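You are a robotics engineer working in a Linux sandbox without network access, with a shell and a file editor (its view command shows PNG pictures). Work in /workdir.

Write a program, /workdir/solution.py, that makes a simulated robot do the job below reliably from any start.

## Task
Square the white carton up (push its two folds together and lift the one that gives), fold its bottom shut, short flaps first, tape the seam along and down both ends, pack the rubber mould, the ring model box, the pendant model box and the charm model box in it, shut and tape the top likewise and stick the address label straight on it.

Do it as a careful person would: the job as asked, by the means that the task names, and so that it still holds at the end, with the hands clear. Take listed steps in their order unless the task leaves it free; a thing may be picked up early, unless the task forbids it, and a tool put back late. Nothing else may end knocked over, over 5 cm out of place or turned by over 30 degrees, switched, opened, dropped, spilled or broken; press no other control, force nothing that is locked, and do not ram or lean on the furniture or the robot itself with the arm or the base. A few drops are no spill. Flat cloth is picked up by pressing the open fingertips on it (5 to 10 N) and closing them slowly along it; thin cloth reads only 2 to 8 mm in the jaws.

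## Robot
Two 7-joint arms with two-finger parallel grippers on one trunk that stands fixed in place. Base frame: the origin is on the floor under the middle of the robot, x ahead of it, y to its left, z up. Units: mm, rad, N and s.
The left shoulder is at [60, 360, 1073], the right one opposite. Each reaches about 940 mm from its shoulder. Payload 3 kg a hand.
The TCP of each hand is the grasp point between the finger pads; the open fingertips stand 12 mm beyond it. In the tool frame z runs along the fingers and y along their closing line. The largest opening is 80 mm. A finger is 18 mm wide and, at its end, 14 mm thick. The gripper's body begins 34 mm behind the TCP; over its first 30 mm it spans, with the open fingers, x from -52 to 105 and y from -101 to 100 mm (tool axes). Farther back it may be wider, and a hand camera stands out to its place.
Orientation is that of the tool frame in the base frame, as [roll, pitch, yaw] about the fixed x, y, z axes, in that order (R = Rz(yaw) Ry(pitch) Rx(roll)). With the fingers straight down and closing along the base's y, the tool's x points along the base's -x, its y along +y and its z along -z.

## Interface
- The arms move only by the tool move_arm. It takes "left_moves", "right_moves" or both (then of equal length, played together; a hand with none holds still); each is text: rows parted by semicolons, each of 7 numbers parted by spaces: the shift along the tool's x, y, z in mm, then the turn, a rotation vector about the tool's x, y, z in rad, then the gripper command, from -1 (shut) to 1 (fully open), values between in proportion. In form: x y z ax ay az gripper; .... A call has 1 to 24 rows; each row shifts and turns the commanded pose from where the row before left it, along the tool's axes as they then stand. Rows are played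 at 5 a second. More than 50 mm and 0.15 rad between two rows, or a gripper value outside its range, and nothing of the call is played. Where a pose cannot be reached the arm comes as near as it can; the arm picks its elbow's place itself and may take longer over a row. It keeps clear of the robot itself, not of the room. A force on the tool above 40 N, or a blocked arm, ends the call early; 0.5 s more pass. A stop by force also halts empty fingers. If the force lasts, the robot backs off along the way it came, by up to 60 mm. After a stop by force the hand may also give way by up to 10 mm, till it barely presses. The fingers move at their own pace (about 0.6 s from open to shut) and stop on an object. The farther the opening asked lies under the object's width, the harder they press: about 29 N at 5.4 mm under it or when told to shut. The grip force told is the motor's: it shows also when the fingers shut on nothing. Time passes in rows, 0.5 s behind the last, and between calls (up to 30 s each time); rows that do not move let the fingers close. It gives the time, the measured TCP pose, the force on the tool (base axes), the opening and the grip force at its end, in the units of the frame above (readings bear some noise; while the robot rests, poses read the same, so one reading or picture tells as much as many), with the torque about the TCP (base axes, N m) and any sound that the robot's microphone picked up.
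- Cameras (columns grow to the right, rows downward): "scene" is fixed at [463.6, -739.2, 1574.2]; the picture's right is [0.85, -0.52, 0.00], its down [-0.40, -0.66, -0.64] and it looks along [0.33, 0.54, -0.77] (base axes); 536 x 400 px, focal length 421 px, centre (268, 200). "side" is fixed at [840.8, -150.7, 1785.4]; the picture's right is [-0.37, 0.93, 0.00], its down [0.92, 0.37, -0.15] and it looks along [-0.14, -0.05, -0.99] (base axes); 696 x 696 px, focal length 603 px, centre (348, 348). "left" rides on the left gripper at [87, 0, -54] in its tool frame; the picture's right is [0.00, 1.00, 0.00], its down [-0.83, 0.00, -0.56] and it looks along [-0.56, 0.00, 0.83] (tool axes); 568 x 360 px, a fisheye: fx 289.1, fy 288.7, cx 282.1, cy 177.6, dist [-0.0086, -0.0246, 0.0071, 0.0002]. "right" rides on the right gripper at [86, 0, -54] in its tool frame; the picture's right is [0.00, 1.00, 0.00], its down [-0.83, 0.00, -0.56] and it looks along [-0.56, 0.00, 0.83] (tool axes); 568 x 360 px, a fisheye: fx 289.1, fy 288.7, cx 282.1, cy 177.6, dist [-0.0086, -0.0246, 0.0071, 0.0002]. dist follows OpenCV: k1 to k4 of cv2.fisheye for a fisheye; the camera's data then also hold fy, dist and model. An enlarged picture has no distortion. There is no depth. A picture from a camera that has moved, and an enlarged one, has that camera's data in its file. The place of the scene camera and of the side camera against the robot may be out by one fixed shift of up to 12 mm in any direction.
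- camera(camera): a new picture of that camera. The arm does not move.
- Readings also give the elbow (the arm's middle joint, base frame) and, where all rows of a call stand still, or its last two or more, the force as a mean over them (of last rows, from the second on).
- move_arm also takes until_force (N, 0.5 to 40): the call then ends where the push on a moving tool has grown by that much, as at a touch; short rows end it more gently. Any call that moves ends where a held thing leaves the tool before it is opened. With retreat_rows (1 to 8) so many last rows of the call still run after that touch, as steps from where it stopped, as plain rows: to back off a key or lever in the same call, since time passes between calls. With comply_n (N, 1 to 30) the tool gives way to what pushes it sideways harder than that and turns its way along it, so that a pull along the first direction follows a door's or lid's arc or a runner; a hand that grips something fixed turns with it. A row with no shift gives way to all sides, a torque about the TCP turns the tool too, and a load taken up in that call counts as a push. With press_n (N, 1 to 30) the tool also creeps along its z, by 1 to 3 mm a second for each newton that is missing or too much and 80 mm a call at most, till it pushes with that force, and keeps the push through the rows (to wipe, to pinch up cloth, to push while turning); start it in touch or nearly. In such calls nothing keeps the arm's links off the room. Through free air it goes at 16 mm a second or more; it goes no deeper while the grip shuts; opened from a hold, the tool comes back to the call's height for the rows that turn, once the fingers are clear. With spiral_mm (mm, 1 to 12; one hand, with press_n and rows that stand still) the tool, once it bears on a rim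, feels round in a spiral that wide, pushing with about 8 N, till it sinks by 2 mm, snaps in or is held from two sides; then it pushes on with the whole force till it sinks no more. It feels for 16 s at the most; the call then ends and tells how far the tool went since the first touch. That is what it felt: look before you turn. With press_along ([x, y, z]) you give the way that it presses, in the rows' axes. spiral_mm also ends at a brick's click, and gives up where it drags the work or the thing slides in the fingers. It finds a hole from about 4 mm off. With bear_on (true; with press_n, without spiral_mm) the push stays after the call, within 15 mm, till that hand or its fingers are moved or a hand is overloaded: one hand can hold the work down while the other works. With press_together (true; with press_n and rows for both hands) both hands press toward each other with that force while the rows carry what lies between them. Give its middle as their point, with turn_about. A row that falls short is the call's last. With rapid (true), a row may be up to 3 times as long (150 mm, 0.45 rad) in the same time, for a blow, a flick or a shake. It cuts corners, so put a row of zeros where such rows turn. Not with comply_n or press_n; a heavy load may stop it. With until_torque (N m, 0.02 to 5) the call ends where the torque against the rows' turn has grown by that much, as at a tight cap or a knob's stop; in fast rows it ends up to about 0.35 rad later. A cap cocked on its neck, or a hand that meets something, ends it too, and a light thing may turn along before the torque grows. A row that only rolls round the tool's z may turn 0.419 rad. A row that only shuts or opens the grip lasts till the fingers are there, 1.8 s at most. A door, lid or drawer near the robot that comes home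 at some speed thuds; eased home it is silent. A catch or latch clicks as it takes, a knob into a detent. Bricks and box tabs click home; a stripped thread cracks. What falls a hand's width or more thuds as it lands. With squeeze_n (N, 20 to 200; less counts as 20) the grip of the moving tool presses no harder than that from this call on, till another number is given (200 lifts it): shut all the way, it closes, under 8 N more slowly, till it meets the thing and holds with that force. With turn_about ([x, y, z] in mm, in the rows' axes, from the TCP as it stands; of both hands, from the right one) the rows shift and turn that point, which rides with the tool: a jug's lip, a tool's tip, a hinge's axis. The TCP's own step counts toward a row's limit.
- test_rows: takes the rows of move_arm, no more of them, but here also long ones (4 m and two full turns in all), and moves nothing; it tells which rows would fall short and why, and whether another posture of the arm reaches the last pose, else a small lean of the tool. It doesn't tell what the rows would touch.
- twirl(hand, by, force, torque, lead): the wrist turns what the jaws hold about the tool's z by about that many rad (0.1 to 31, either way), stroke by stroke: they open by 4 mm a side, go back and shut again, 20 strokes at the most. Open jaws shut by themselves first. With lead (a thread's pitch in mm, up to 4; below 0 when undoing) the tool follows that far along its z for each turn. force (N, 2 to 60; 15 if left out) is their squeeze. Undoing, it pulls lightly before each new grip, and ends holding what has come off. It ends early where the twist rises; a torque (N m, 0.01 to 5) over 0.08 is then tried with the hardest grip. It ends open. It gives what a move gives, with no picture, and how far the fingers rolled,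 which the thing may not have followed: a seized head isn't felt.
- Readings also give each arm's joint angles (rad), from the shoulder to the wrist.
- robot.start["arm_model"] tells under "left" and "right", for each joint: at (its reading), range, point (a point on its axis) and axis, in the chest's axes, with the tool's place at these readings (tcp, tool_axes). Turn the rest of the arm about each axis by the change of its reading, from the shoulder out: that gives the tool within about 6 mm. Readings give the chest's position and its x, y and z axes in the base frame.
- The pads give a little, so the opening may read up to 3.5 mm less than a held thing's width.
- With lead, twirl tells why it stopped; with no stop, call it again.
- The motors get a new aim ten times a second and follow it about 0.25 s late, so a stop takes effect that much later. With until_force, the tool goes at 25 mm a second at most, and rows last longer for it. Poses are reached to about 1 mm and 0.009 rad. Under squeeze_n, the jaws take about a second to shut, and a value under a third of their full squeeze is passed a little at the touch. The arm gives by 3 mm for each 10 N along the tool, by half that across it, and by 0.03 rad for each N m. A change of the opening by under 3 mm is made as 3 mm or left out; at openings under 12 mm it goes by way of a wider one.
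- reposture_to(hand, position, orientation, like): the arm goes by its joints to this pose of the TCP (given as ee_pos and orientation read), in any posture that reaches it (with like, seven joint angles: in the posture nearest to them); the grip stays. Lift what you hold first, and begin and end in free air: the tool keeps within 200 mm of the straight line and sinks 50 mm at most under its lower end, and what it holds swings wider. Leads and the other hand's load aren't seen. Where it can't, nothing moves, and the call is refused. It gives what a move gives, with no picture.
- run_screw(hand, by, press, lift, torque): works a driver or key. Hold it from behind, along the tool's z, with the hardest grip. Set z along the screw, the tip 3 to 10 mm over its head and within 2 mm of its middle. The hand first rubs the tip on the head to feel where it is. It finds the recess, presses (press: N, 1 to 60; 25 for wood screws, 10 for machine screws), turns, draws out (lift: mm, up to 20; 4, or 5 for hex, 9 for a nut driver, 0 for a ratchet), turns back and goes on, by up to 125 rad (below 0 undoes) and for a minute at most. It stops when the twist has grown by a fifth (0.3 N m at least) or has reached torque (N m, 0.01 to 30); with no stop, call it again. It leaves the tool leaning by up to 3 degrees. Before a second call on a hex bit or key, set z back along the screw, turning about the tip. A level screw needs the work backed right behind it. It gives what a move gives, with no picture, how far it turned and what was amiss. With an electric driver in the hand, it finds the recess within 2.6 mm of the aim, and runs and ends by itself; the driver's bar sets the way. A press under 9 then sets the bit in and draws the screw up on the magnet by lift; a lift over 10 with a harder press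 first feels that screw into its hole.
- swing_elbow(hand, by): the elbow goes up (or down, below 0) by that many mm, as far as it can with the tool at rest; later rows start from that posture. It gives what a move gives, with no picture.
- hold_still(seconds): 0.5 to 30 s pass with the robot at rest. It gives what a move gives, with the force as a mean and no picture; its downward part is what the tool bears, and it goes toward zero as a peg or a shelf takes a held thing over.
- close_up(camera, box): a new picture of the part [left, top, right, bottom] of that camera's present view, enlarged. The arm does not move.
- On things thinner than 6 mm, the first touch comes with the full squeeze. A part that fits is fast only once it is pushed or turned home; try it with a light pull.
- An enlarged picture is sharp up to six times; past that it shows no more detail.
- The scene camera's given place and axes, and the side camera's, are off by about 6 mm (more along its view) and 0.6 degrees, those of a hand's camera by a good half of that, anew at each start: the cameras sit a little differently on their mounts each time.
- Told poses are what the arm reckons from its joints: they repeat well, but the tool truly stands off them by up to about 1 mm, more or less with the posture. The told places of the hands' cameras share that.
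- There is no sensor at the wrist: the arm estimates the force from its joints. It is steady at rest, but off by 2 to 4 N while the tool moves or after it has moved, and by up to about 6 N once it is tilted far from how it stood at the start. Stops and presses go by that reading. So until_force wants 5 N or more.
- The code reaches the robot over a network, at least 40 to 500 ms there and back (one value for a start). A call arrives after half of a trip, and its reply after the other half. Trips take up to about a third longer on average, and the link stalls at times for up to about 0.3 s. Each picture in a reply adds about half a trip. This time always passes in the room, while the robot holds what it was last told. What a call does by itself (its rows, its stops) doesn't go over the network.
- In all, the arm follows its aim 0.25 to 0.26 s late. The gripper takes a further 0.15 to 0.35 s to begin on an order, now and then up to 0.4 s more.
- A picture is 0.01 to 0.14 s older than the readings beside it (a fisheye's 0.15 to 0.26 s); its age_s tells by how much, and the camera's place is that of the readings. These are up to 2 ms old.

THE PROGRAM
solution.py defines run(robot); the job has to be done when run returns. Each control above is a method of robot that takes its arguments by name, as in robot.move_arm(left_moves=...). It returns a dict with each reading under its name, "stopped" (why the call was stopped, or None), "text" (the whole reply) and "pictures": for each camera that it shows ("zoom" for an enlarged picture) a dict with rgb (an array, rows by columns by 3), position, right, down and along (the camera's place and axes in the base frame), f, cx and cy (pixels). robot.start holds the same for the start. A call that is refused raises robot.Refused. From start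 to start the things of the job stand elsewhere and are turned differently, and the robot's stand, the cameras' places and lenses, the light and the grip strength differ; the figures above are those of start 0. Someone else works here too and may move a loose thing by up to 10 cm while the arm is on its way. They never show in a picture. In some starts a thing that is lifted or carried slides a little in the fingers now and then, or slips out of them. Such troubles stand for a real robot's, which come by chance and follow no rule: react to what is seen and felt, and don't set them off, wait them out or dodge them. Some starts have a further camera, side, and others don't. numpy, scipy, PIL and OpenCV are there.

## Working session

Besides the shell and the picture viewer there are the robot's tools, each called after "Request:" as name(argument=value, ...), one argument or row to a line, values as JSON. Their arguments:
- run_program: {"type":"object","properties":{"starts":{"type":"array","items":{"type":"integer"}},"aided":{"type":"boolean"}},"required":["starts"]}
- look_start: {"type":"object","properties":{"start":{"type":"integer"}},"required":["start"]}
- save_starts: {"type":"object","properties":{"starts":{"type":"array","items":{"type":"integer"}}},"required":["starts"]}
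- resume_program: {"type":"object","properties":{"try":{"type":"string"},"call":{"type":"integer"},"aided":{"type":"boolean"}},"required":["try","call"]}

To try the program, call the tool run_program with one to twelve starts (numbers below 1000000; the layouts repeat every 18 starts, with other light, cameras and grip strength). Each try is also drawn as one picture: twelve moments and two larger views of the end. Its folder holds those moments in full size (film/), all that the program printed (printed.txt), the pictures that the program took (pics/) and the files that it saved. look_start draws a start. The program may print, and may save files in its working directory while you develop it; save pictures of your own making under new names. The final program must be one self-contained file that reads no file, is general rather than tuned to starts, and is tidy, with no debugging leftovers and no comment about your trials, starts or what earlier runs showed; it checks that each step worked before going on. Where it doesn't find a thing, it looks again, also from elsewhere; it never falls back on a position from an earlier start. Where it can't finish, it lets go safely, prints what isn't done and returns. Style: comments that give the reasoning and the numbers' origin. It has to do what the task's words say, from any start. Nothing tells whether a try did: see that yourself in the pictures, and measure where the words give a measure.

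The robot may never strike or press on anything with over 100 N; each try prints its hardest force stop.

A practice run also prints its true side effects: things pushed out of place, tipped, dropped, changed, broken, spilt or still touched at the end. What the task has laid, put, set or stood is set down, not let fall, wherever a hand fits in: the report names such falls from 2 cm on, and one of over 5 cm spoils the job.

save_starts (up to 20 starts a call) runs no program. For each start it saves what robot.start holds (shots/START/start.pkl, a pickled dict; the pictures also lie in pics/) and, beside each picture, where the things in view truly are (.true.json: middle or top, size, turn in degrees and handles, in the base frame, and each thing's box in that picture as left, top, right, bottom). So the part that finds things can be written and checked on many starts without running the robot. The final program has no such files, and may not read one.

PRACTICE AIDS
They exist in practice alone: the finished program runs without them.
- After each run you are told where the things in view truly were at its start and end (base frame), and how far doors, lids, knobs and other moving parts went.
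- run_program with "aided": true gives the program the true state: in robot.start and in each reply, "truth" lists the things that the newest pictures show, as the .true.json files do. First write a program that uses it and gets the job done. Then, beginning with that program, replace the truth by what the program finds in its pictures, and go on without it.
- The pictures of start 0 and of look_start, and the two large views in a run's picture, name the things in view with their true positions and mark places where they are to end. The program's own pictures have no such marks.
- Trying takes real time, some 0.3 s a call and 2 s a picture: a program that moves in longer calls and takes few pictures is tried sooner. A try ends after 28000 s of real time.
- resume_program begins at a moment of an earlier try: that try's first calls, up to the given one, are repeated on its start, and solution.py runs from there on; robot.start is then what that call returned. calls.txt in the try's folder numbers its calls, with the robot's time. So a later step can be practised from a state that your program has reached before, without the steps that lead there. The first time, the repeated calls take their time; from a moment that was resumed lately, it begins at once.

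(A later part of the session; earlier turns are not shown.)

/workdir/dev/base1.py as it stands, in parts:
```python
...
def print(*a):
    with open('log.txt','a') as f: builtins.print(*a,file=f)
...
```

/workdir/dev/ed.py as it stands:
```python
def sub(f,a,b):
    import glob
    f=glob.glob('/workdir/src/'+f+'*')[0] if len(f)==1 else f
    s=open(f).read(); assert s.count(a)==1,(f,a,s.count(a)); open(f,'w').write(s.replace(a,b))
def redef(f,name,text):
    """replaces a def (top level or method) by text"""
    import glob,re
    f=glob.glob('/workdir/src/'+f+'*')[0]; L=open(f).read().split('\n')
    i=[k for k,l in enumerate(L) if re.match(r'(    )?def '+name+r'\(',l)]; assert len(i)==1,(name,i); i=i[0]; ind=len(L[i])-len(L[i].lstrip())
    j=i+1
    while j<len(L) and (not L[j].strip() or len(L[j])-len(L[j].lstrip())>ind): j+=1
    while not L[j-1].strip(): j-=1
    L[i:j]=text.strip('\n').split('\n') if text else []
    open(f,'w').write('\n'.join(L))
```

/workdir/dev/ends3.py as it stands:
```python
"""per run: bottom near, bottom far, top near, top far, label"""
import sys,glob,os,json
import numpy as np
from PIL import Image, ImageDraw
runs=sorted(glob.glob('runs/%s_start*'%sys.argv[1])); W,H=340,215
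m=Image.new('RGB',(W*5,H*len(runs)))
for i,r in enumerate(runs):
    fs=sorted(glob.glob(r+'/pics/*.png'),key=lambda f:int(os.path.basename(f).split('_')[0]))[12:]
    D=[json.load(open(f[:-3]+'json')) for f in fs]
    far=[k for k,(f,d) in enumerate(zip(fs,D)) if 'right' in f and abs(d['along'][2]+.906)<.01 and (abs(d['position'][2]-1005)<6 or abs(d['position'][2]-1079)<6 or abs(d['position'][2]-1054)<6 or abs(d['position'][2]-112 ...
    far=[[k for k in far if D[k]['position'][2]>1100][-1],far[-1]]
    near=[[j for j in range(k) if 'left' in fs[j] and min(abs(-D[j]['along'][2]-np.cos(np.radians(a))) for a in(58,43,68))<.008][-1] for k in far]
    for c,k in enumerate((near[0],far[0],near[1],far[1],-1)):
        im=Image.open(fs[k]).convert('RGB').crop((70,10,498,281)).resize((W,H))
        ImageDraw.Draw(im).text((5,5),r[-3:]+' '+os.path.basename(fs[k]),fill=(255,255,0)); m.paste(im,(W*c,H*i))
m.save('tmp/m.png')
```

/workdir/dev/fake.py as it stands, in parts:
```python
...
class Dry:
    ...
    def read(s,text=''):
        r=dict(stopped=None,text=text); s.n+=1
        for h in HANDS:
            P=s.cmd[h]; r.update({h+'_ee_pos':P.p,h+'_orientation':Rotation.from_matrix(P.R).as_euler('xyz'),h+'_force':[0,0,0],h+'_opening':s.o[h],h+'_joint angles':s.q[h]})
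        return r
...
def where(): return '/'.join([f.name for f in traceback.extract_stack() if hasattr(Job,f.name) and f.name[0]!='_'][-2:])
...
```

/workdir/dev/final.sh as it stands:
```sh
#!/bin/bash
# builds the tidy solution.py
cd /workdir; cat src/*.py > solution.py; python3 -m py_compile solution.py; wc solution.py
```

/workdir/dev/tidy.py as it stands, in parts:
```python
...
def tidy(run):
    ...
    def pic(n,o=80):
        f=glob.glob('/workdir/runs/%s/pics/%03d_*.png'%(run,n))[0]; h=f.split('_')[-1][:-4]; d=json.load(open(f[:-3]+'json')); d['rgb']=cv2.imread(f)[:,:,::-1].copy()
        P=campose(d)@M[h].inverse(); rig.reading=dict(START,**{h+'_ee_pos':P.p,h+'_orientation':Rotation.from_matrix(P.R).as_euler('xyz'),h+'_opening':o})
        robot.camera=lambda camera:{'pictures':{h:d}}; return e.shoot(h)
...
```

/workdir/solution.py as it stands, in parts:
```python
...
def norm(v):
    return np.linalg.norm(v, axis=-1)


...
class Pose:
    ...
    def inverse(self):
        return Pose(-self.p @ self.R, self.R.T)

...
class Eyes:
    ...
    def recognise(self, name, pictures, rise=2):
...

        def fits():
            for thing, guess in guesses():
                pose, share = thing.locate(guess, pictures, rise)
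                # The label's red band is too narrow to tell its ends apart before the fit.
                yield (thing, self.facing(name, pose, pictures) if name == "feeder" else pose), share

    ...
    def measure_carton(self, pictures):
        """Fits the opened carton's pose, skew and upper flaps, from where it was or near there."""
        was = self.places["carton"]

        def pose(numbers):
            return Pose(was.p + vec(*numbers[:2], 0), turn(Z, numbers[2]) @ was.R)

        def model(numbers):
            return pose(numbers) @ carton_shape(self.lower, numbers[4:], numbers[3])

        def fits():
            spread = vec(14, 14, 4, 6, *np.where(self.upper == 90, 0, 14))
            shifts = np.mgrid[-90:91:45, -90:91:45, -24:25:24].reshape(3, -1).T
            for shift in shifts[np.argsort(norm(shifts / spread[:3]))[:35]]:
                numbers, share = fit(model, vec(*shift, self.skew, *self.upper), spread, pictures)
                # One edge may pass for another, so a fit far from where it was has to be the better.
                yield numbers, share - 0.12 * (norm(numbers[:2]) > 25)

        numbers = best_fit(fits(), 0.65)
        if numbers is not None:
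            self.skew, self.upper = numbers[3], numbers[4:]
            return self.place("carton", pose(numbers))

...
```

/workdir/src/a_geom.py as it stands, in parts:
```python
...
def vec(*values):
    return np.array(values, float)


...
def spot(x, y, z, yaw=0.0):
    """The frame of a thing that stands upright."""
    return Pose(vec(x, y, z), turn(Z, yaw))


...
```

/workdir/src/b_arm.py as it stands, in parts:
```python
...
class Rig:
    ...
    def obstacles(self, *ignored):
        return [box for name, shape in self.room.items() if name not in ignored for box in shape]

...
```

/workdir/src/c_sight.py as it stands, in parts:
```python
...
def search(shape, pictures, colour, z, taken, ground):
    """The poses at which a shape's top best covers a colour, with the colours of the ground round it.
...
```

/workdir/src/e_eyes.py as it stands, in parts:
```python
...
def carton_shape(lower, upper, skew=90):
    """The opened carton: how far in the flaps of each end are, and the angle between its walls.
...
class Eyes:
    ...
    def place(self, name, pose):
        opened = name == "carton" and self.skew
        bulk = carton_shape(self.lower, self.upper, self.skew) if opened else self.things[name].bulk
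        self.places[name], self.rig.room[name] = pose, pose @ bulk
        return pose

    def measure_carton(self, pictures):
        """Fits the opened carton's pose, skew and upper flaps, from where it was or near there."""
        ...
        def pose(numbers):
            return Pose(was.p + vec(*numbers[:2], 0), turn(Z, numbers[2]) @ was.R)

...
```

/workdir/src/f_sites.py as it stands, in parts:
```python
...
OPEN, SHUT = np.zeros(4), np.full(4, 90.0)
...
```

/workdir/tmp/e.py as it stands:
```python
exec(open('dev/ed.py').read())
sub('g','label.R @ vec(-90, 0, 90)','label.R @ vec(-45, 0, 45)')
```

View /workdir/tmp/m.png

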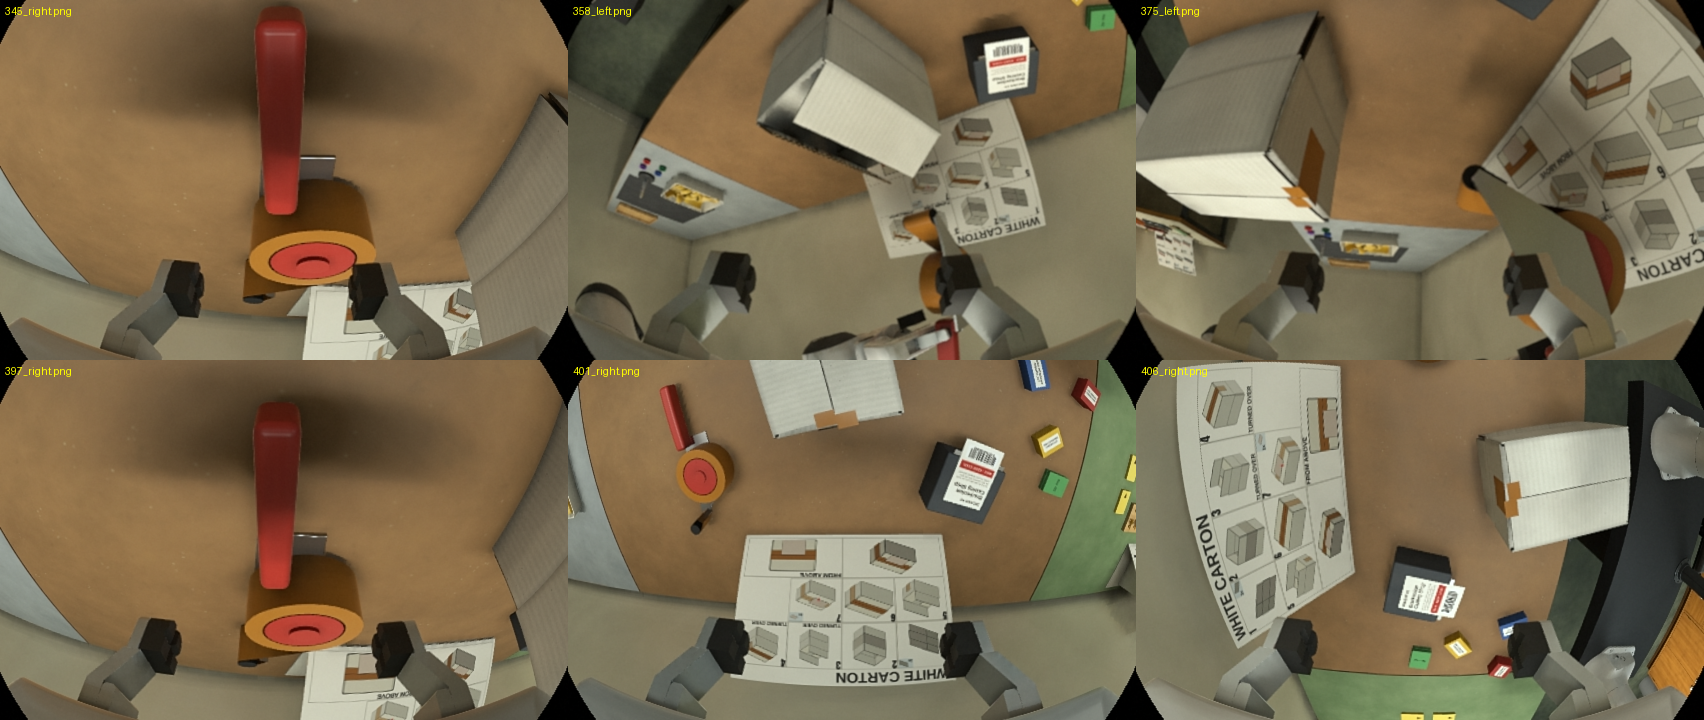

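```bash
cd /workdir; sed -n 160,235p src/d_paths.py; grep -n "SEALING" -B1 -A4 src/f_*.py | head -40; grep -n "^def search" -A32 src/c_sight.py; cat > tmp/c.py <<'P'
exec(open('/workdir/dev/tidy.py').read())
e=tidy('131_start183'); print('front',e.front,'top',e.top)
for n in (358,375,406):
    p=e.pic(n); e.skew=90; e.lower=OPEN; e.upper=SHUT.copy() if n!=358 else vec(87,87,45,45)
    e.place('carton',spot(445,-255,e.top,14)); r=e.measure_carton([p]); print(n,r and (r.p,r.yaw),e.upper,e.skew,'cam',p.pose.p)
P
time timeout 100 python3 tmp/c.py
```

```text
        crease = LONG_CREASE * Z + (nudge - short - OUTER[1] + BOARD / 2) * inward
        rolled_on = np.interp(angle, [45, 90], [0, 1]) * Z - 9 * (flap(max(angle, 90 - tilt)) - flap(90 - tilt))
        return Pose(crease + (FLAP + 1 + beyond) * flap(angle) + rolled_on, lean(inward, tilt)).back(TIP + 1)

    return ([at(-30, 125), at(start, 40, 20), at(start, 0, 4 * nudge), at(start, 0)],
            [at(a, -7) for a in np.linspace(start, 40, 10)], [at(a, -7) for a in range(45, 96, 5)],
            [at(a, -7) for a in range(90, 39, -10)] + [at(30, 45), at(-30, 125)])


def holding_long_flaps():
    """The left hand keeps both long flaps down at the near end, a pad on each."""
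    return [fingertips(vec(-60, 0, LID + z), X, 12) for z in (115, 70, -6)]


def steadying():
    """The left hand gives way to the tape gun, then bears on the lid beside the seam."""
    return [fingertips(vec(-70, 0, LID + 70), X, 18), fingertips(vec(-60, 170, LID + 80), turn(Z, -40) @ X, 30)] + [
        fingertips(vec(-20, y, LID + z), -Y, 30) for y, z in ((130, 70), (55, 30), (55, 3))]


# The tape gun's frame lies at its roller, x from handle to nose, y toward the blade.
# The hand takes the handle as near the roller as it goes. A weak grip would let the nose sink,
# so the hand leans till its camera lies over the handle's end and stops that.
GUN_GRIP = Pose(vec(-184, 33, -3), lean(X, 14))
ROLLER = 12


def gun_at(x, z, swing, twist=0):
    """The hand with the roller over the seam, the nose down, then swung toward the near end.

    A twist turns the hand on by itself, which presses the roller that way as a spring would.
    """
    nose = -Z * cos(swing) - X * sin(swing)
    hand = Pose(vec(x, 0, LID + z), np.column_stack([nose, np.cross(-Y, nose), -Y])) @ GUN_GRIP
    return Pose(hand.p, turn(Y, twist) @ hand.R)


def taping(onward):
    """The gun's way in parts: to the far wall, up it, onto the lid, along the seam in two
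    stretches, round the near corner, down the near wall, the cut, and away.

    On the far wall the gun pries weak jaws apart, and only a growing twist keeps up the 4 N
    that the tape needs. At the corners the roller eases off, lest it catch on the edges. For
    the cut the gun swings back on its roller till the blade meets the wall. The hand comes back
    by 540 mm in all, nearly its whole reach, so between the stretches the carton may slide onward.
    """
    wall = OUTER[0] + ROLLER
    return [[gun_at(*k) + (i > 3) * onward * X for k in part] for i, part in enumerate((
        ((wall + 20, 105, 10), (wall + 20, 30, 10), (wall + 12, -60, 10)),
        ((wall, -60, 10, 5), (wall, -40, 10, 11), (wall, -6, 10, 16)),
        ((wall, -5, 10), (wall - 2, 12, 16), (105, 20, 24), (100, 10, 24), (88, 9, 20)),
        ((40, 9, 15),),
        ((40, 9, 15), (-20, 9, 0), (-100, 9, -15)),
        ((-108, 10, -18), (-117, 8, -42), (-wall, 0, -62), (-wall - 1, -10, -70)),
        ((5 - wall, -58, -70),),
        [(deeper - wall, -58, swing) for deeper, swing in ((4, -45), (4, -41), (4, -38), (4, -35), (2, -33))],
        ((-wall - 25, -58, -35), (-wall - 25, 70, -20))))]


def tipping(gun, top):
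    """Ways to take a gun that stands on edge by the top of its roll, and tip it onto its plate (base frame).

    It balances on the plate's rim, 29 mm from its middle, at 28 degrees.
    """
    foot = spot(*(gun @ AXLE)[:2], top, heading(gun.R[:, 2]) + 90)
    return foot @ [[Pose(29 * Y, turn(X, -angle)) @ Pose(vec(0, -29, 100), lean(toward, tilt))
                    for angle in range(0, 46, 5)] for tilt in (0, 20, -20) for toward in (X, -X)]


def overturning(gun, goal):
    """Ways to turn back a gun that lies upside down, and lay it at a goal (base frame).

    It swivels in a light grip on the end of its handle, 292 mm from its nose. So the hand raises it
    till it hangs, turns round, leans to swing the nose out, and lays it down nose first.
    """
    start = spot(*(gun @ (29 * Z))[:2], goal.p[2], gun.yaw)
66-    swept=tumbling(LYING, *STANDING_UP))
67:SEALING = [sealing(onward) for onward in (0, 40, 80, 140, 200)]
68-FLIPPING = Work(
69-    range(-36, 25, 6),
70-    [(hand, sum(rolling(hand, spot(0, 0, 0), *TURNING_OVER), [])) for hand in HANDS] + [("right", [PEERING])],
71-    swept=tumbling(spot(0, 0, 0), *TURNING_OVER))
244:def search(shape, pictures, colour, z, taken, ground):
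245-    """The poses at which a shape's top best covers a colour, with the colours of the ground round it.
246-
247-    White amid the colour counts too, as the boxes bear labels. A thing's sides show in some
248-    pictures only, which squaring the shares plays down. Nothing is sought within the shape taken.
249-    """
250-    half, cells = np.ptp(shape, (0, 1))[:2] / 2, plan(z + shape[..., 2].max(), 2)
251-    amid = cv2.morphologyEx(shown(pictures, cells, colour), cv2.MORPH_CLOSE, np.ones((17, 17)))
252-    inner = amid * shown(pictures, cells, *{colour, "white"}) * (distances(cells, taken) > 0)
253-    outer = shown(pictures, cells, *ground)
254-    count = int((norm(half) + 20) / CELL / 2)
255-    grid = 2 * CELL * np.dstack(np.mgrid[-count:count + 1, -count:count + 1])
256-    scores = []
257-    for yaw in range(0, 180, 6):
258-        beyond = (np.abs(grid @ turn(Z, yaw)[:2, :2]) - half).max(-1)
259-        top, ring = beyond < 0, np.abs(beyond - 10) < 5
260-        scores.append(cv2.filter2D(inner, -1, top / top.sum()) * cv2.filter2D(outer, -1, ring / ring.sum()))
261-    best, yaws = np.max(scores, axis=0), 6 * np.argmax(scores, axis=0)
262-    for _ in range(4):
263-        cell = np.unravel_index(best.argmax(), best.shape)
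264-        yield spot(*cells[cell][:2], z, yaws[cell])
265-        best[norm(cells - cells[cell]) < 20] = 0
266-
267-
268-def details_in(picture, z):
269-    """The lines of sight to a picture's 1500 plainest details, and what these look like.
270-
271-    They are found in a plan at a rough bench height z, where they look alike from all sides;
272-    strip by strip, to spare memory.
273-    """
274-    sift, found = cv2.SIFT_create(contrastThreshold=0.015), []
275-    for first in range(0, PLAN.shape[1] - 80, 240):
276-        cells = np.insert(PLAN[:, first:first + 320], 2, z, axis=2)
front 335.0 top 740.0
358 None [87. 87. 45. 45.] 90 cam [ 272.18  -42.05 1154.32]
375 None [90. 90. 90. 90.] 90 cam [ 602.84   12.79 1002.65]
406 None [90. 90. 90. 90.] 90 cam [ 663.34 -327.86 1272.7 ]
real	0m25.083s
user	0m25.572s
sys	0m0.961s
```

```bash
cd /workdir; grep -n "def carton_shape" -A26 src/*.py | cut -d- -f3- | cut -c1-130; grep -n "^LID\|^OUTER\|^STANDING_UP\|^LYING\|^OPEN\b\|^OPEN,\|^FLAP\|^LENGTH" src/*.py; grep -n "def sealing" -A12 src/f_*.py; sed -n 346,385p src/g_job.py; grep -n "def look_round" -B14 -A10 src/e_eyes.py
```

```text
src/e_eyes.py:55:def carton_shape(lower, upper, skew=90):
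    """The opened carton: how far in the flaps of each end are, and the angle between its walls.

    The flaps are listed as far, left, near, right. Shut ones join, as tape hides their seam.
    """
    parts = []
    sides = 2 * [(LENGTH / 2, WIDTH / 2, SHORT_CREASE), (WIDTH / 2, LENGTH / 2, LONG_CREASE)]
    for k, (out, half, height) in enumerate(sides):
        side = spot(0, 0, 0, 90 * k)
        parts.append(side @ boxes((out, out + BOARD, -half, half, -height, height)))
        for end, angle in ((-1, lower[k]), (1, upper[k])):
            crease = side @ Pose(vec(out + BOARD / 2, 0, height), turn(Y, -angle))
            parts.append(crease @ brick(BOARD, 2 * half - 4, FLAP + (angle == 90)) * (1, 1, end))
    return np.vstack(parts) @ np.array([X, vec(cos(skew), sin(skew), 0), Z])


class Eyes:
    """The hand cameras and what they have found; keeps the rig's picture of the room up to date."""

    def __init__(self, rig):
        self.rig = rig
        self.mounts, self.bench_colour, self.places, self.heights = {}, {}, {}, {}
        self.things, self.rounds = dict(THINGS), dict.fromkeys(HANDS, 0)
        self.lifted = set()                             # the things that may have fallen over
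        self.top = self.front = self.right = self.left = None
        self.lower = self.upper = self.skew = None      # of the carton, once it is opened

src/d_paths.py:6:LENGTH, WIDTH, BOARD, FLAP = 210, 150, 3.5, 76      # inside; the wall creases are inside, too
src/d_paths.py:9:LID = LONG_CREASE + BOARD / 2                       # the outside of a shut end
src/d_paths.py:10:OUTER = vec(LENGTH / 2 + BOARD, WIDTH / 2 + BOARD)  # the outside of the walls
src/d_paths.py:68:LYING = Pose(vec(SLIDE + (LENGTH - FLAT) / 2, 0, OUTER[1]), turn(X, 90))    # where squaring leaves it
src/f_sites.py:3:OPEN, SHUT = np.zeros(4), np.full(4, 90.0)
src/f_sites.py:5:STANDING_UP = (-X, 90, carton_shape(OPEN, OPEN), vec(-OUTER[0], 52, 10))
46:def sealing(onward):
47-    gun = sum(taping(onward), [])
48-    return Work(range(-32, 17, 4),
49-                [("right", gun), ("left", helping_to_tape(onward)),
50-                 ("right", creasing(1) + creasing(-1) + holding_short_flaps())]
51-                + [(hand, sum(folding(hand)[:3], [])) for hand in HANDS],
52-                (580 - onward, 740 - onward), holding_long_flaps(),
53-                [carried(*stacked(sparse(gun)), GUN_LOAD)]
54-                + [filled(carton_shape(OPEN, SHUT) + x * X) for x in range(0, onward + 1, 20)], onward=onward)
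55-
56-
57-def tumbling(carton, axis, angle, shape, _):
58-    """What a carton sweeps as it is rolled."""
        check((rig.force("left") - rig.force("right")) @ axis > idle + 4, "the carton is not between the hands")
        rig.move(carry, step=15, angle=0.1)
        rig.move(retreat, step=10, angle=0.1)
        return rolled(carton, axis, angle, shape)

    def look_over(self):
        eyes = self.eyes
        eyes.find("carton", "left", [eyes.look(hand, self.carton.p, -SIDE[hand] * 50) for hand in HANDS])

    def stand_up(self):
        if self.carton.R[2, 2] < 0.5:
            self.eyes.place("carton", self.roll(*STANDING_UP))
        self.look_over()

    def turn_over(self):
        eyes = self.eyes
        if eyes.lower is OPEN:
            self.bring(FLIPPING)
            carton = self.roll(*TURNING_OVER)
            eyes.lower, eyes.upper, eyes.skew = SHUT, OPEN, 90
            eyes.place("carton", carton @ Pose(0 * Z, turn(Y, 180)))
        self.look_over()

    # ------------------------------------------------------------ shutting and taping an end

    def fold(self):
        rig, eyes = self.rig, self.eyes
        self.bring(*SEALING)
        if eyes.upper[1] < FOLDED:
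            self.crease()
            rig.grip("right", 80)
            gap = FLAP * (sin(eyes.upper[2]) - sin(eyes.upper[0])) / 2
            rig.go("right", self.carton @ holding_short_flaps(gap), step=12)
            self.fold_long_flap("left", 1)
        self.stand_by_flaps(1)
        if eyes.upper[3] < FOLDED:
            self.fold_long_flap("right", 3)
        self.stand_by_flaps(3)

    def crease(self):
96-            picture.sort_colours(self.bench_colour[hand])
97-        return picture
98-
99-    def look(self, hand, target, yaw, distance=360, angle=35):
100-        """A picture of a point, from as near that heading as the arm comes with ease."""
101-        views = []
102-        for aside in (0, -20, 20, -45, 45, -75, 75):
103-            for slant in (angle, angle - 15, angle + 10):
104-                ray = turn(Z, yaw + aside) @ vec(sin(slant), 0, -cos(slant))
105-                # The fingers hide the far side of the picture, so the camera aims beyond the point.
106-                views.append([viewpoint(target - distance * ray, yaw + aside, slant + 8)])
107-        self.rig.travel(hand, *views)
108-        return self.shoot(hand)
109-
110:    def look_round(self, hand):
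111-        """Pictures of that hand's half of the bench, from other places each time."""
112-        dx, dy, turned = ((0, 0, 0), (-30, 40, 10), (-30, -40, -10))[self.rounds[hand] % 3]
113-        self.rounds[hand] += 1
114-        self.rig.park(OTHER[hand])
115-        pictures = []
116-        for x, y, yaw, angle in SURVEY[hand]:
117-            self.rig.travel(hand, [viewpoint(vec(x + dx, y + dy, 1180), yaw + turned, angle)])
118-            pictures.append(self.shoot(hand))
119-        return pictures
120-
```

```bash
cd /workdir; cat > tmp/c.py <<'P'
exec(open('/workdir/dev/tidy.py').read())
e=tidy('131_start183')
for n in (358,375,406):
    p=e.pic(n); e.skew=90; e.lower=OPEN; e.upper=SHUT.copy() if n!=358 else vec(87,45,87,45)
    e.place('carton',spot(445,-255,864,14)); r=e.measure_carton([p]); print(n,r and (r.p,r.yaw),e.upper,e.skew,'cam',p.pose.p)
P=[e.pic(n) for n in (410,414,420,424)]
was=spot(640,-207,864,14); t=time.time()
shape=carton_shape(OPEN,SHUT)
for g in search(shape,P,'white',864,e.rig.obstacles('carton'),['bench','dark']): print(g.p,g.yaw)
print(time.time()-t)
P
time timeout 100 python3 tmp/c.py; sed -n 120,140p src/e_eyes.py
```

```text
358 (array([ 529.4 , -242.03,  864.  ]), np.float64(11.426327907292508)) [89.77 43.8  87.12 51.32] 87.38120949588789 cam [ 272.18  -42.05 1154.32]
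375 (array([ 443.63, -257.16,  864.  ]), np.float64(14.012683241343062)) [90. 90. 90. 90.] 87.47036178804905 cam [ 602.84   12.79 1002.65]
406 (array([ 443.8 , -255.51,  864.  ]), np.float64(13.678407811911905)) [90. 90. 90. 90.] 87.25431278068821 cam [ 663.34 -327.86 1272.7 ]
[ 445. -255.  864.] 11.999999999987999
[ 425. -260.  864.] 11.999999999987999
[ 465. -250.  864.] 11.999999999987999
[ 445. -235.  864.] 0.0
1.2861533164978027

    def survey(self):
        """Calibrates the cameras and finds the bench and all on it."""
        rig = self.rig
        lowest = min(rig.pose(hand).p[2] for hand in HANDS)
        rig.room["bench"] = boxes((200, 2000, -1500, 1500, 0, min(lowest, 980) - 40))
        pictures = self.look_round("left") + self.look_round("right")
        details = shared_details(pictures, lowest - 270)
        self.mounts, points = calibrate(pictures, *details)
        for hand in HANDS:
            pixels = np.vstack([p.rgb[p.seen > 0.99] for p in pictures if p.hand == hand]).astype(float)
            self.bench_colour[hand] = np.median(pixels[pixels[:, 0] > 1.4 * pixels[:, 2]], axis=0)
        for picture in pictures:
            picture.pose = picture.told @ self.mounts[picture.hand]
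            picture.sort_colours(self.bench_colour[picture.hand])
        # The lowest dense layer of details is the flat carton; each thing found then tells the height better.
        z = points[:, 2]
        self.top = z[np.mean(np.abs(z - z[:, None]) < 6, axis=1) > 0.08].min() - 5
        self.furnish(pictures, points, rise=8)
        seen = self.top - 1

real	0m21.017s
user	0m21.092s
sys	0m1.102s
```

```bash
cd /workdir; cp -r src bak/src_c23; cp solution.py bak/solution_c23.py; python3 - <<'P'
exec(open('dev/ed.py').read())
sub('e','''        """Fits the opened carton's pose, skew and upper flaps, from where it was or near there."""
        was = self.places["carton"]
''','''        """Fits the opened carton's pose, skew and upper flaps, from where it was or near there.

        The many pictures of a look round also show its white outline wherever it has slid to.
        """
        was = self.places["carton"]
''')
sub('e','''        def fits():
            spread = vec(14, 14, 4, 6, *np.where(self.upper == 90, 0, 14))
            shifts = np.mgrid[-90:91:45, -90:91:45, -24:25:24].reshape(3, -1).T
            for shift in shifts[np.argsort(norm(shifts / spread[:3]))[:35]]:
''','''        def shifts():
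            near = np.mgrid[-90:91:45, -90:91:45, -24:25:24].reshape(3, -1).T
            yield from near[np.argsort(norm(near / (14, 14, 4)))[:35]]
            if len(pictures) > 2:
                shape = spot(*was.p, was.yaw).inverse() @ (was @ carton_shape(self.lower, self.upper))
                for guess in search(shape, pictures, "white", was.p[2], self.rig.obstacles("carton"),
                                    ["bench", "dark"]):
                    yield vec(*(guess.p - was.p)[:2], (guess.yaw - was.yaw + 90) % 180 - 90)

        def fits():
            spread = vec(14, 14, 4, 6, *np.where(self.upper == 90, 0, 14))
            for shift in shifts():
''')
P
dev/final.sh; awk 'length > 120' solution.py; grep -n "^SURVEY" -A4 src/*.py; cat > tmp/c.py <<'P'
exec(open('/workdir/dev/tidy.py').read())
import sys
e=tidy('131_start183')
for N in eval(sys.argv[1]):
    P=[e.pic(n) for n in N]; e.skew=90; e.lower=OPEN; e.upper=SHUT.copy(); e.place('carton',spot(666,-214,864,11.4)); t=time.time()
    r=e.measure_carton(P); print(N,r and (r.p,r.yaw),e.upper,e.skew,round(time.time()-t),'s')
P
(timeout 100 python3 tmp/c.py "[(410,414,420,424)]" &  timeout 100 python3 tmp/c.py "[(430,434,438,442)]"; wait)
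```

```text
  2438  16016 122663 solution.py
src/e_eyes.py:46:SURVEY = {"left": ((430, 250, 0, 25), (460, -60, 60, 30), (480, 0, -15, 18), (600, 420, -80, 45)),
src/e_eyes.py-47-          "right": ((500, -240, 10, 22), (600, -200, -75, 35), (430, -520, 0, 25), (600, -580, 80, 45))}
src/e_eyes.py-48-
src/e_eyes.py-49-
src/e_eyes.py-50-def viewpoint(place, yaw, angle):
(430, 434, 438, 442) (array([ 444.78, -253.64,  864.  ]), np.float64(13.991223688023702)) [90. 90. 90. 90.] 87.8066957846981 10 s
(410, 414, 420, 424) (array([ 444.33, -254.32,  864.  ]), np.float64(14.055232462932057)) [90. 90. 90. 90.] 87.06219190938575 11 s
```

```bash
cd /workdir; cp -r src bak/src_c24; cp solution.py bak/solution_c24.py; python3 dev/ends3.py 131; cp tmp/m.png tmp/m131.png
```

```text
Traceback (most recent call last):
  File "/workdir/dev/ends3.py", line 11, in <module>
    far=[[k for k in far if D[k]['position'][2]>1100][-1],far[-1]]
         ~~~~~~~~~~~~~~~~~~~~~~~~~~~~~~~~~~~~~~~~~~~~^^^^
IndexError: list index out of range
```

View /workdir/tmp/m131.png

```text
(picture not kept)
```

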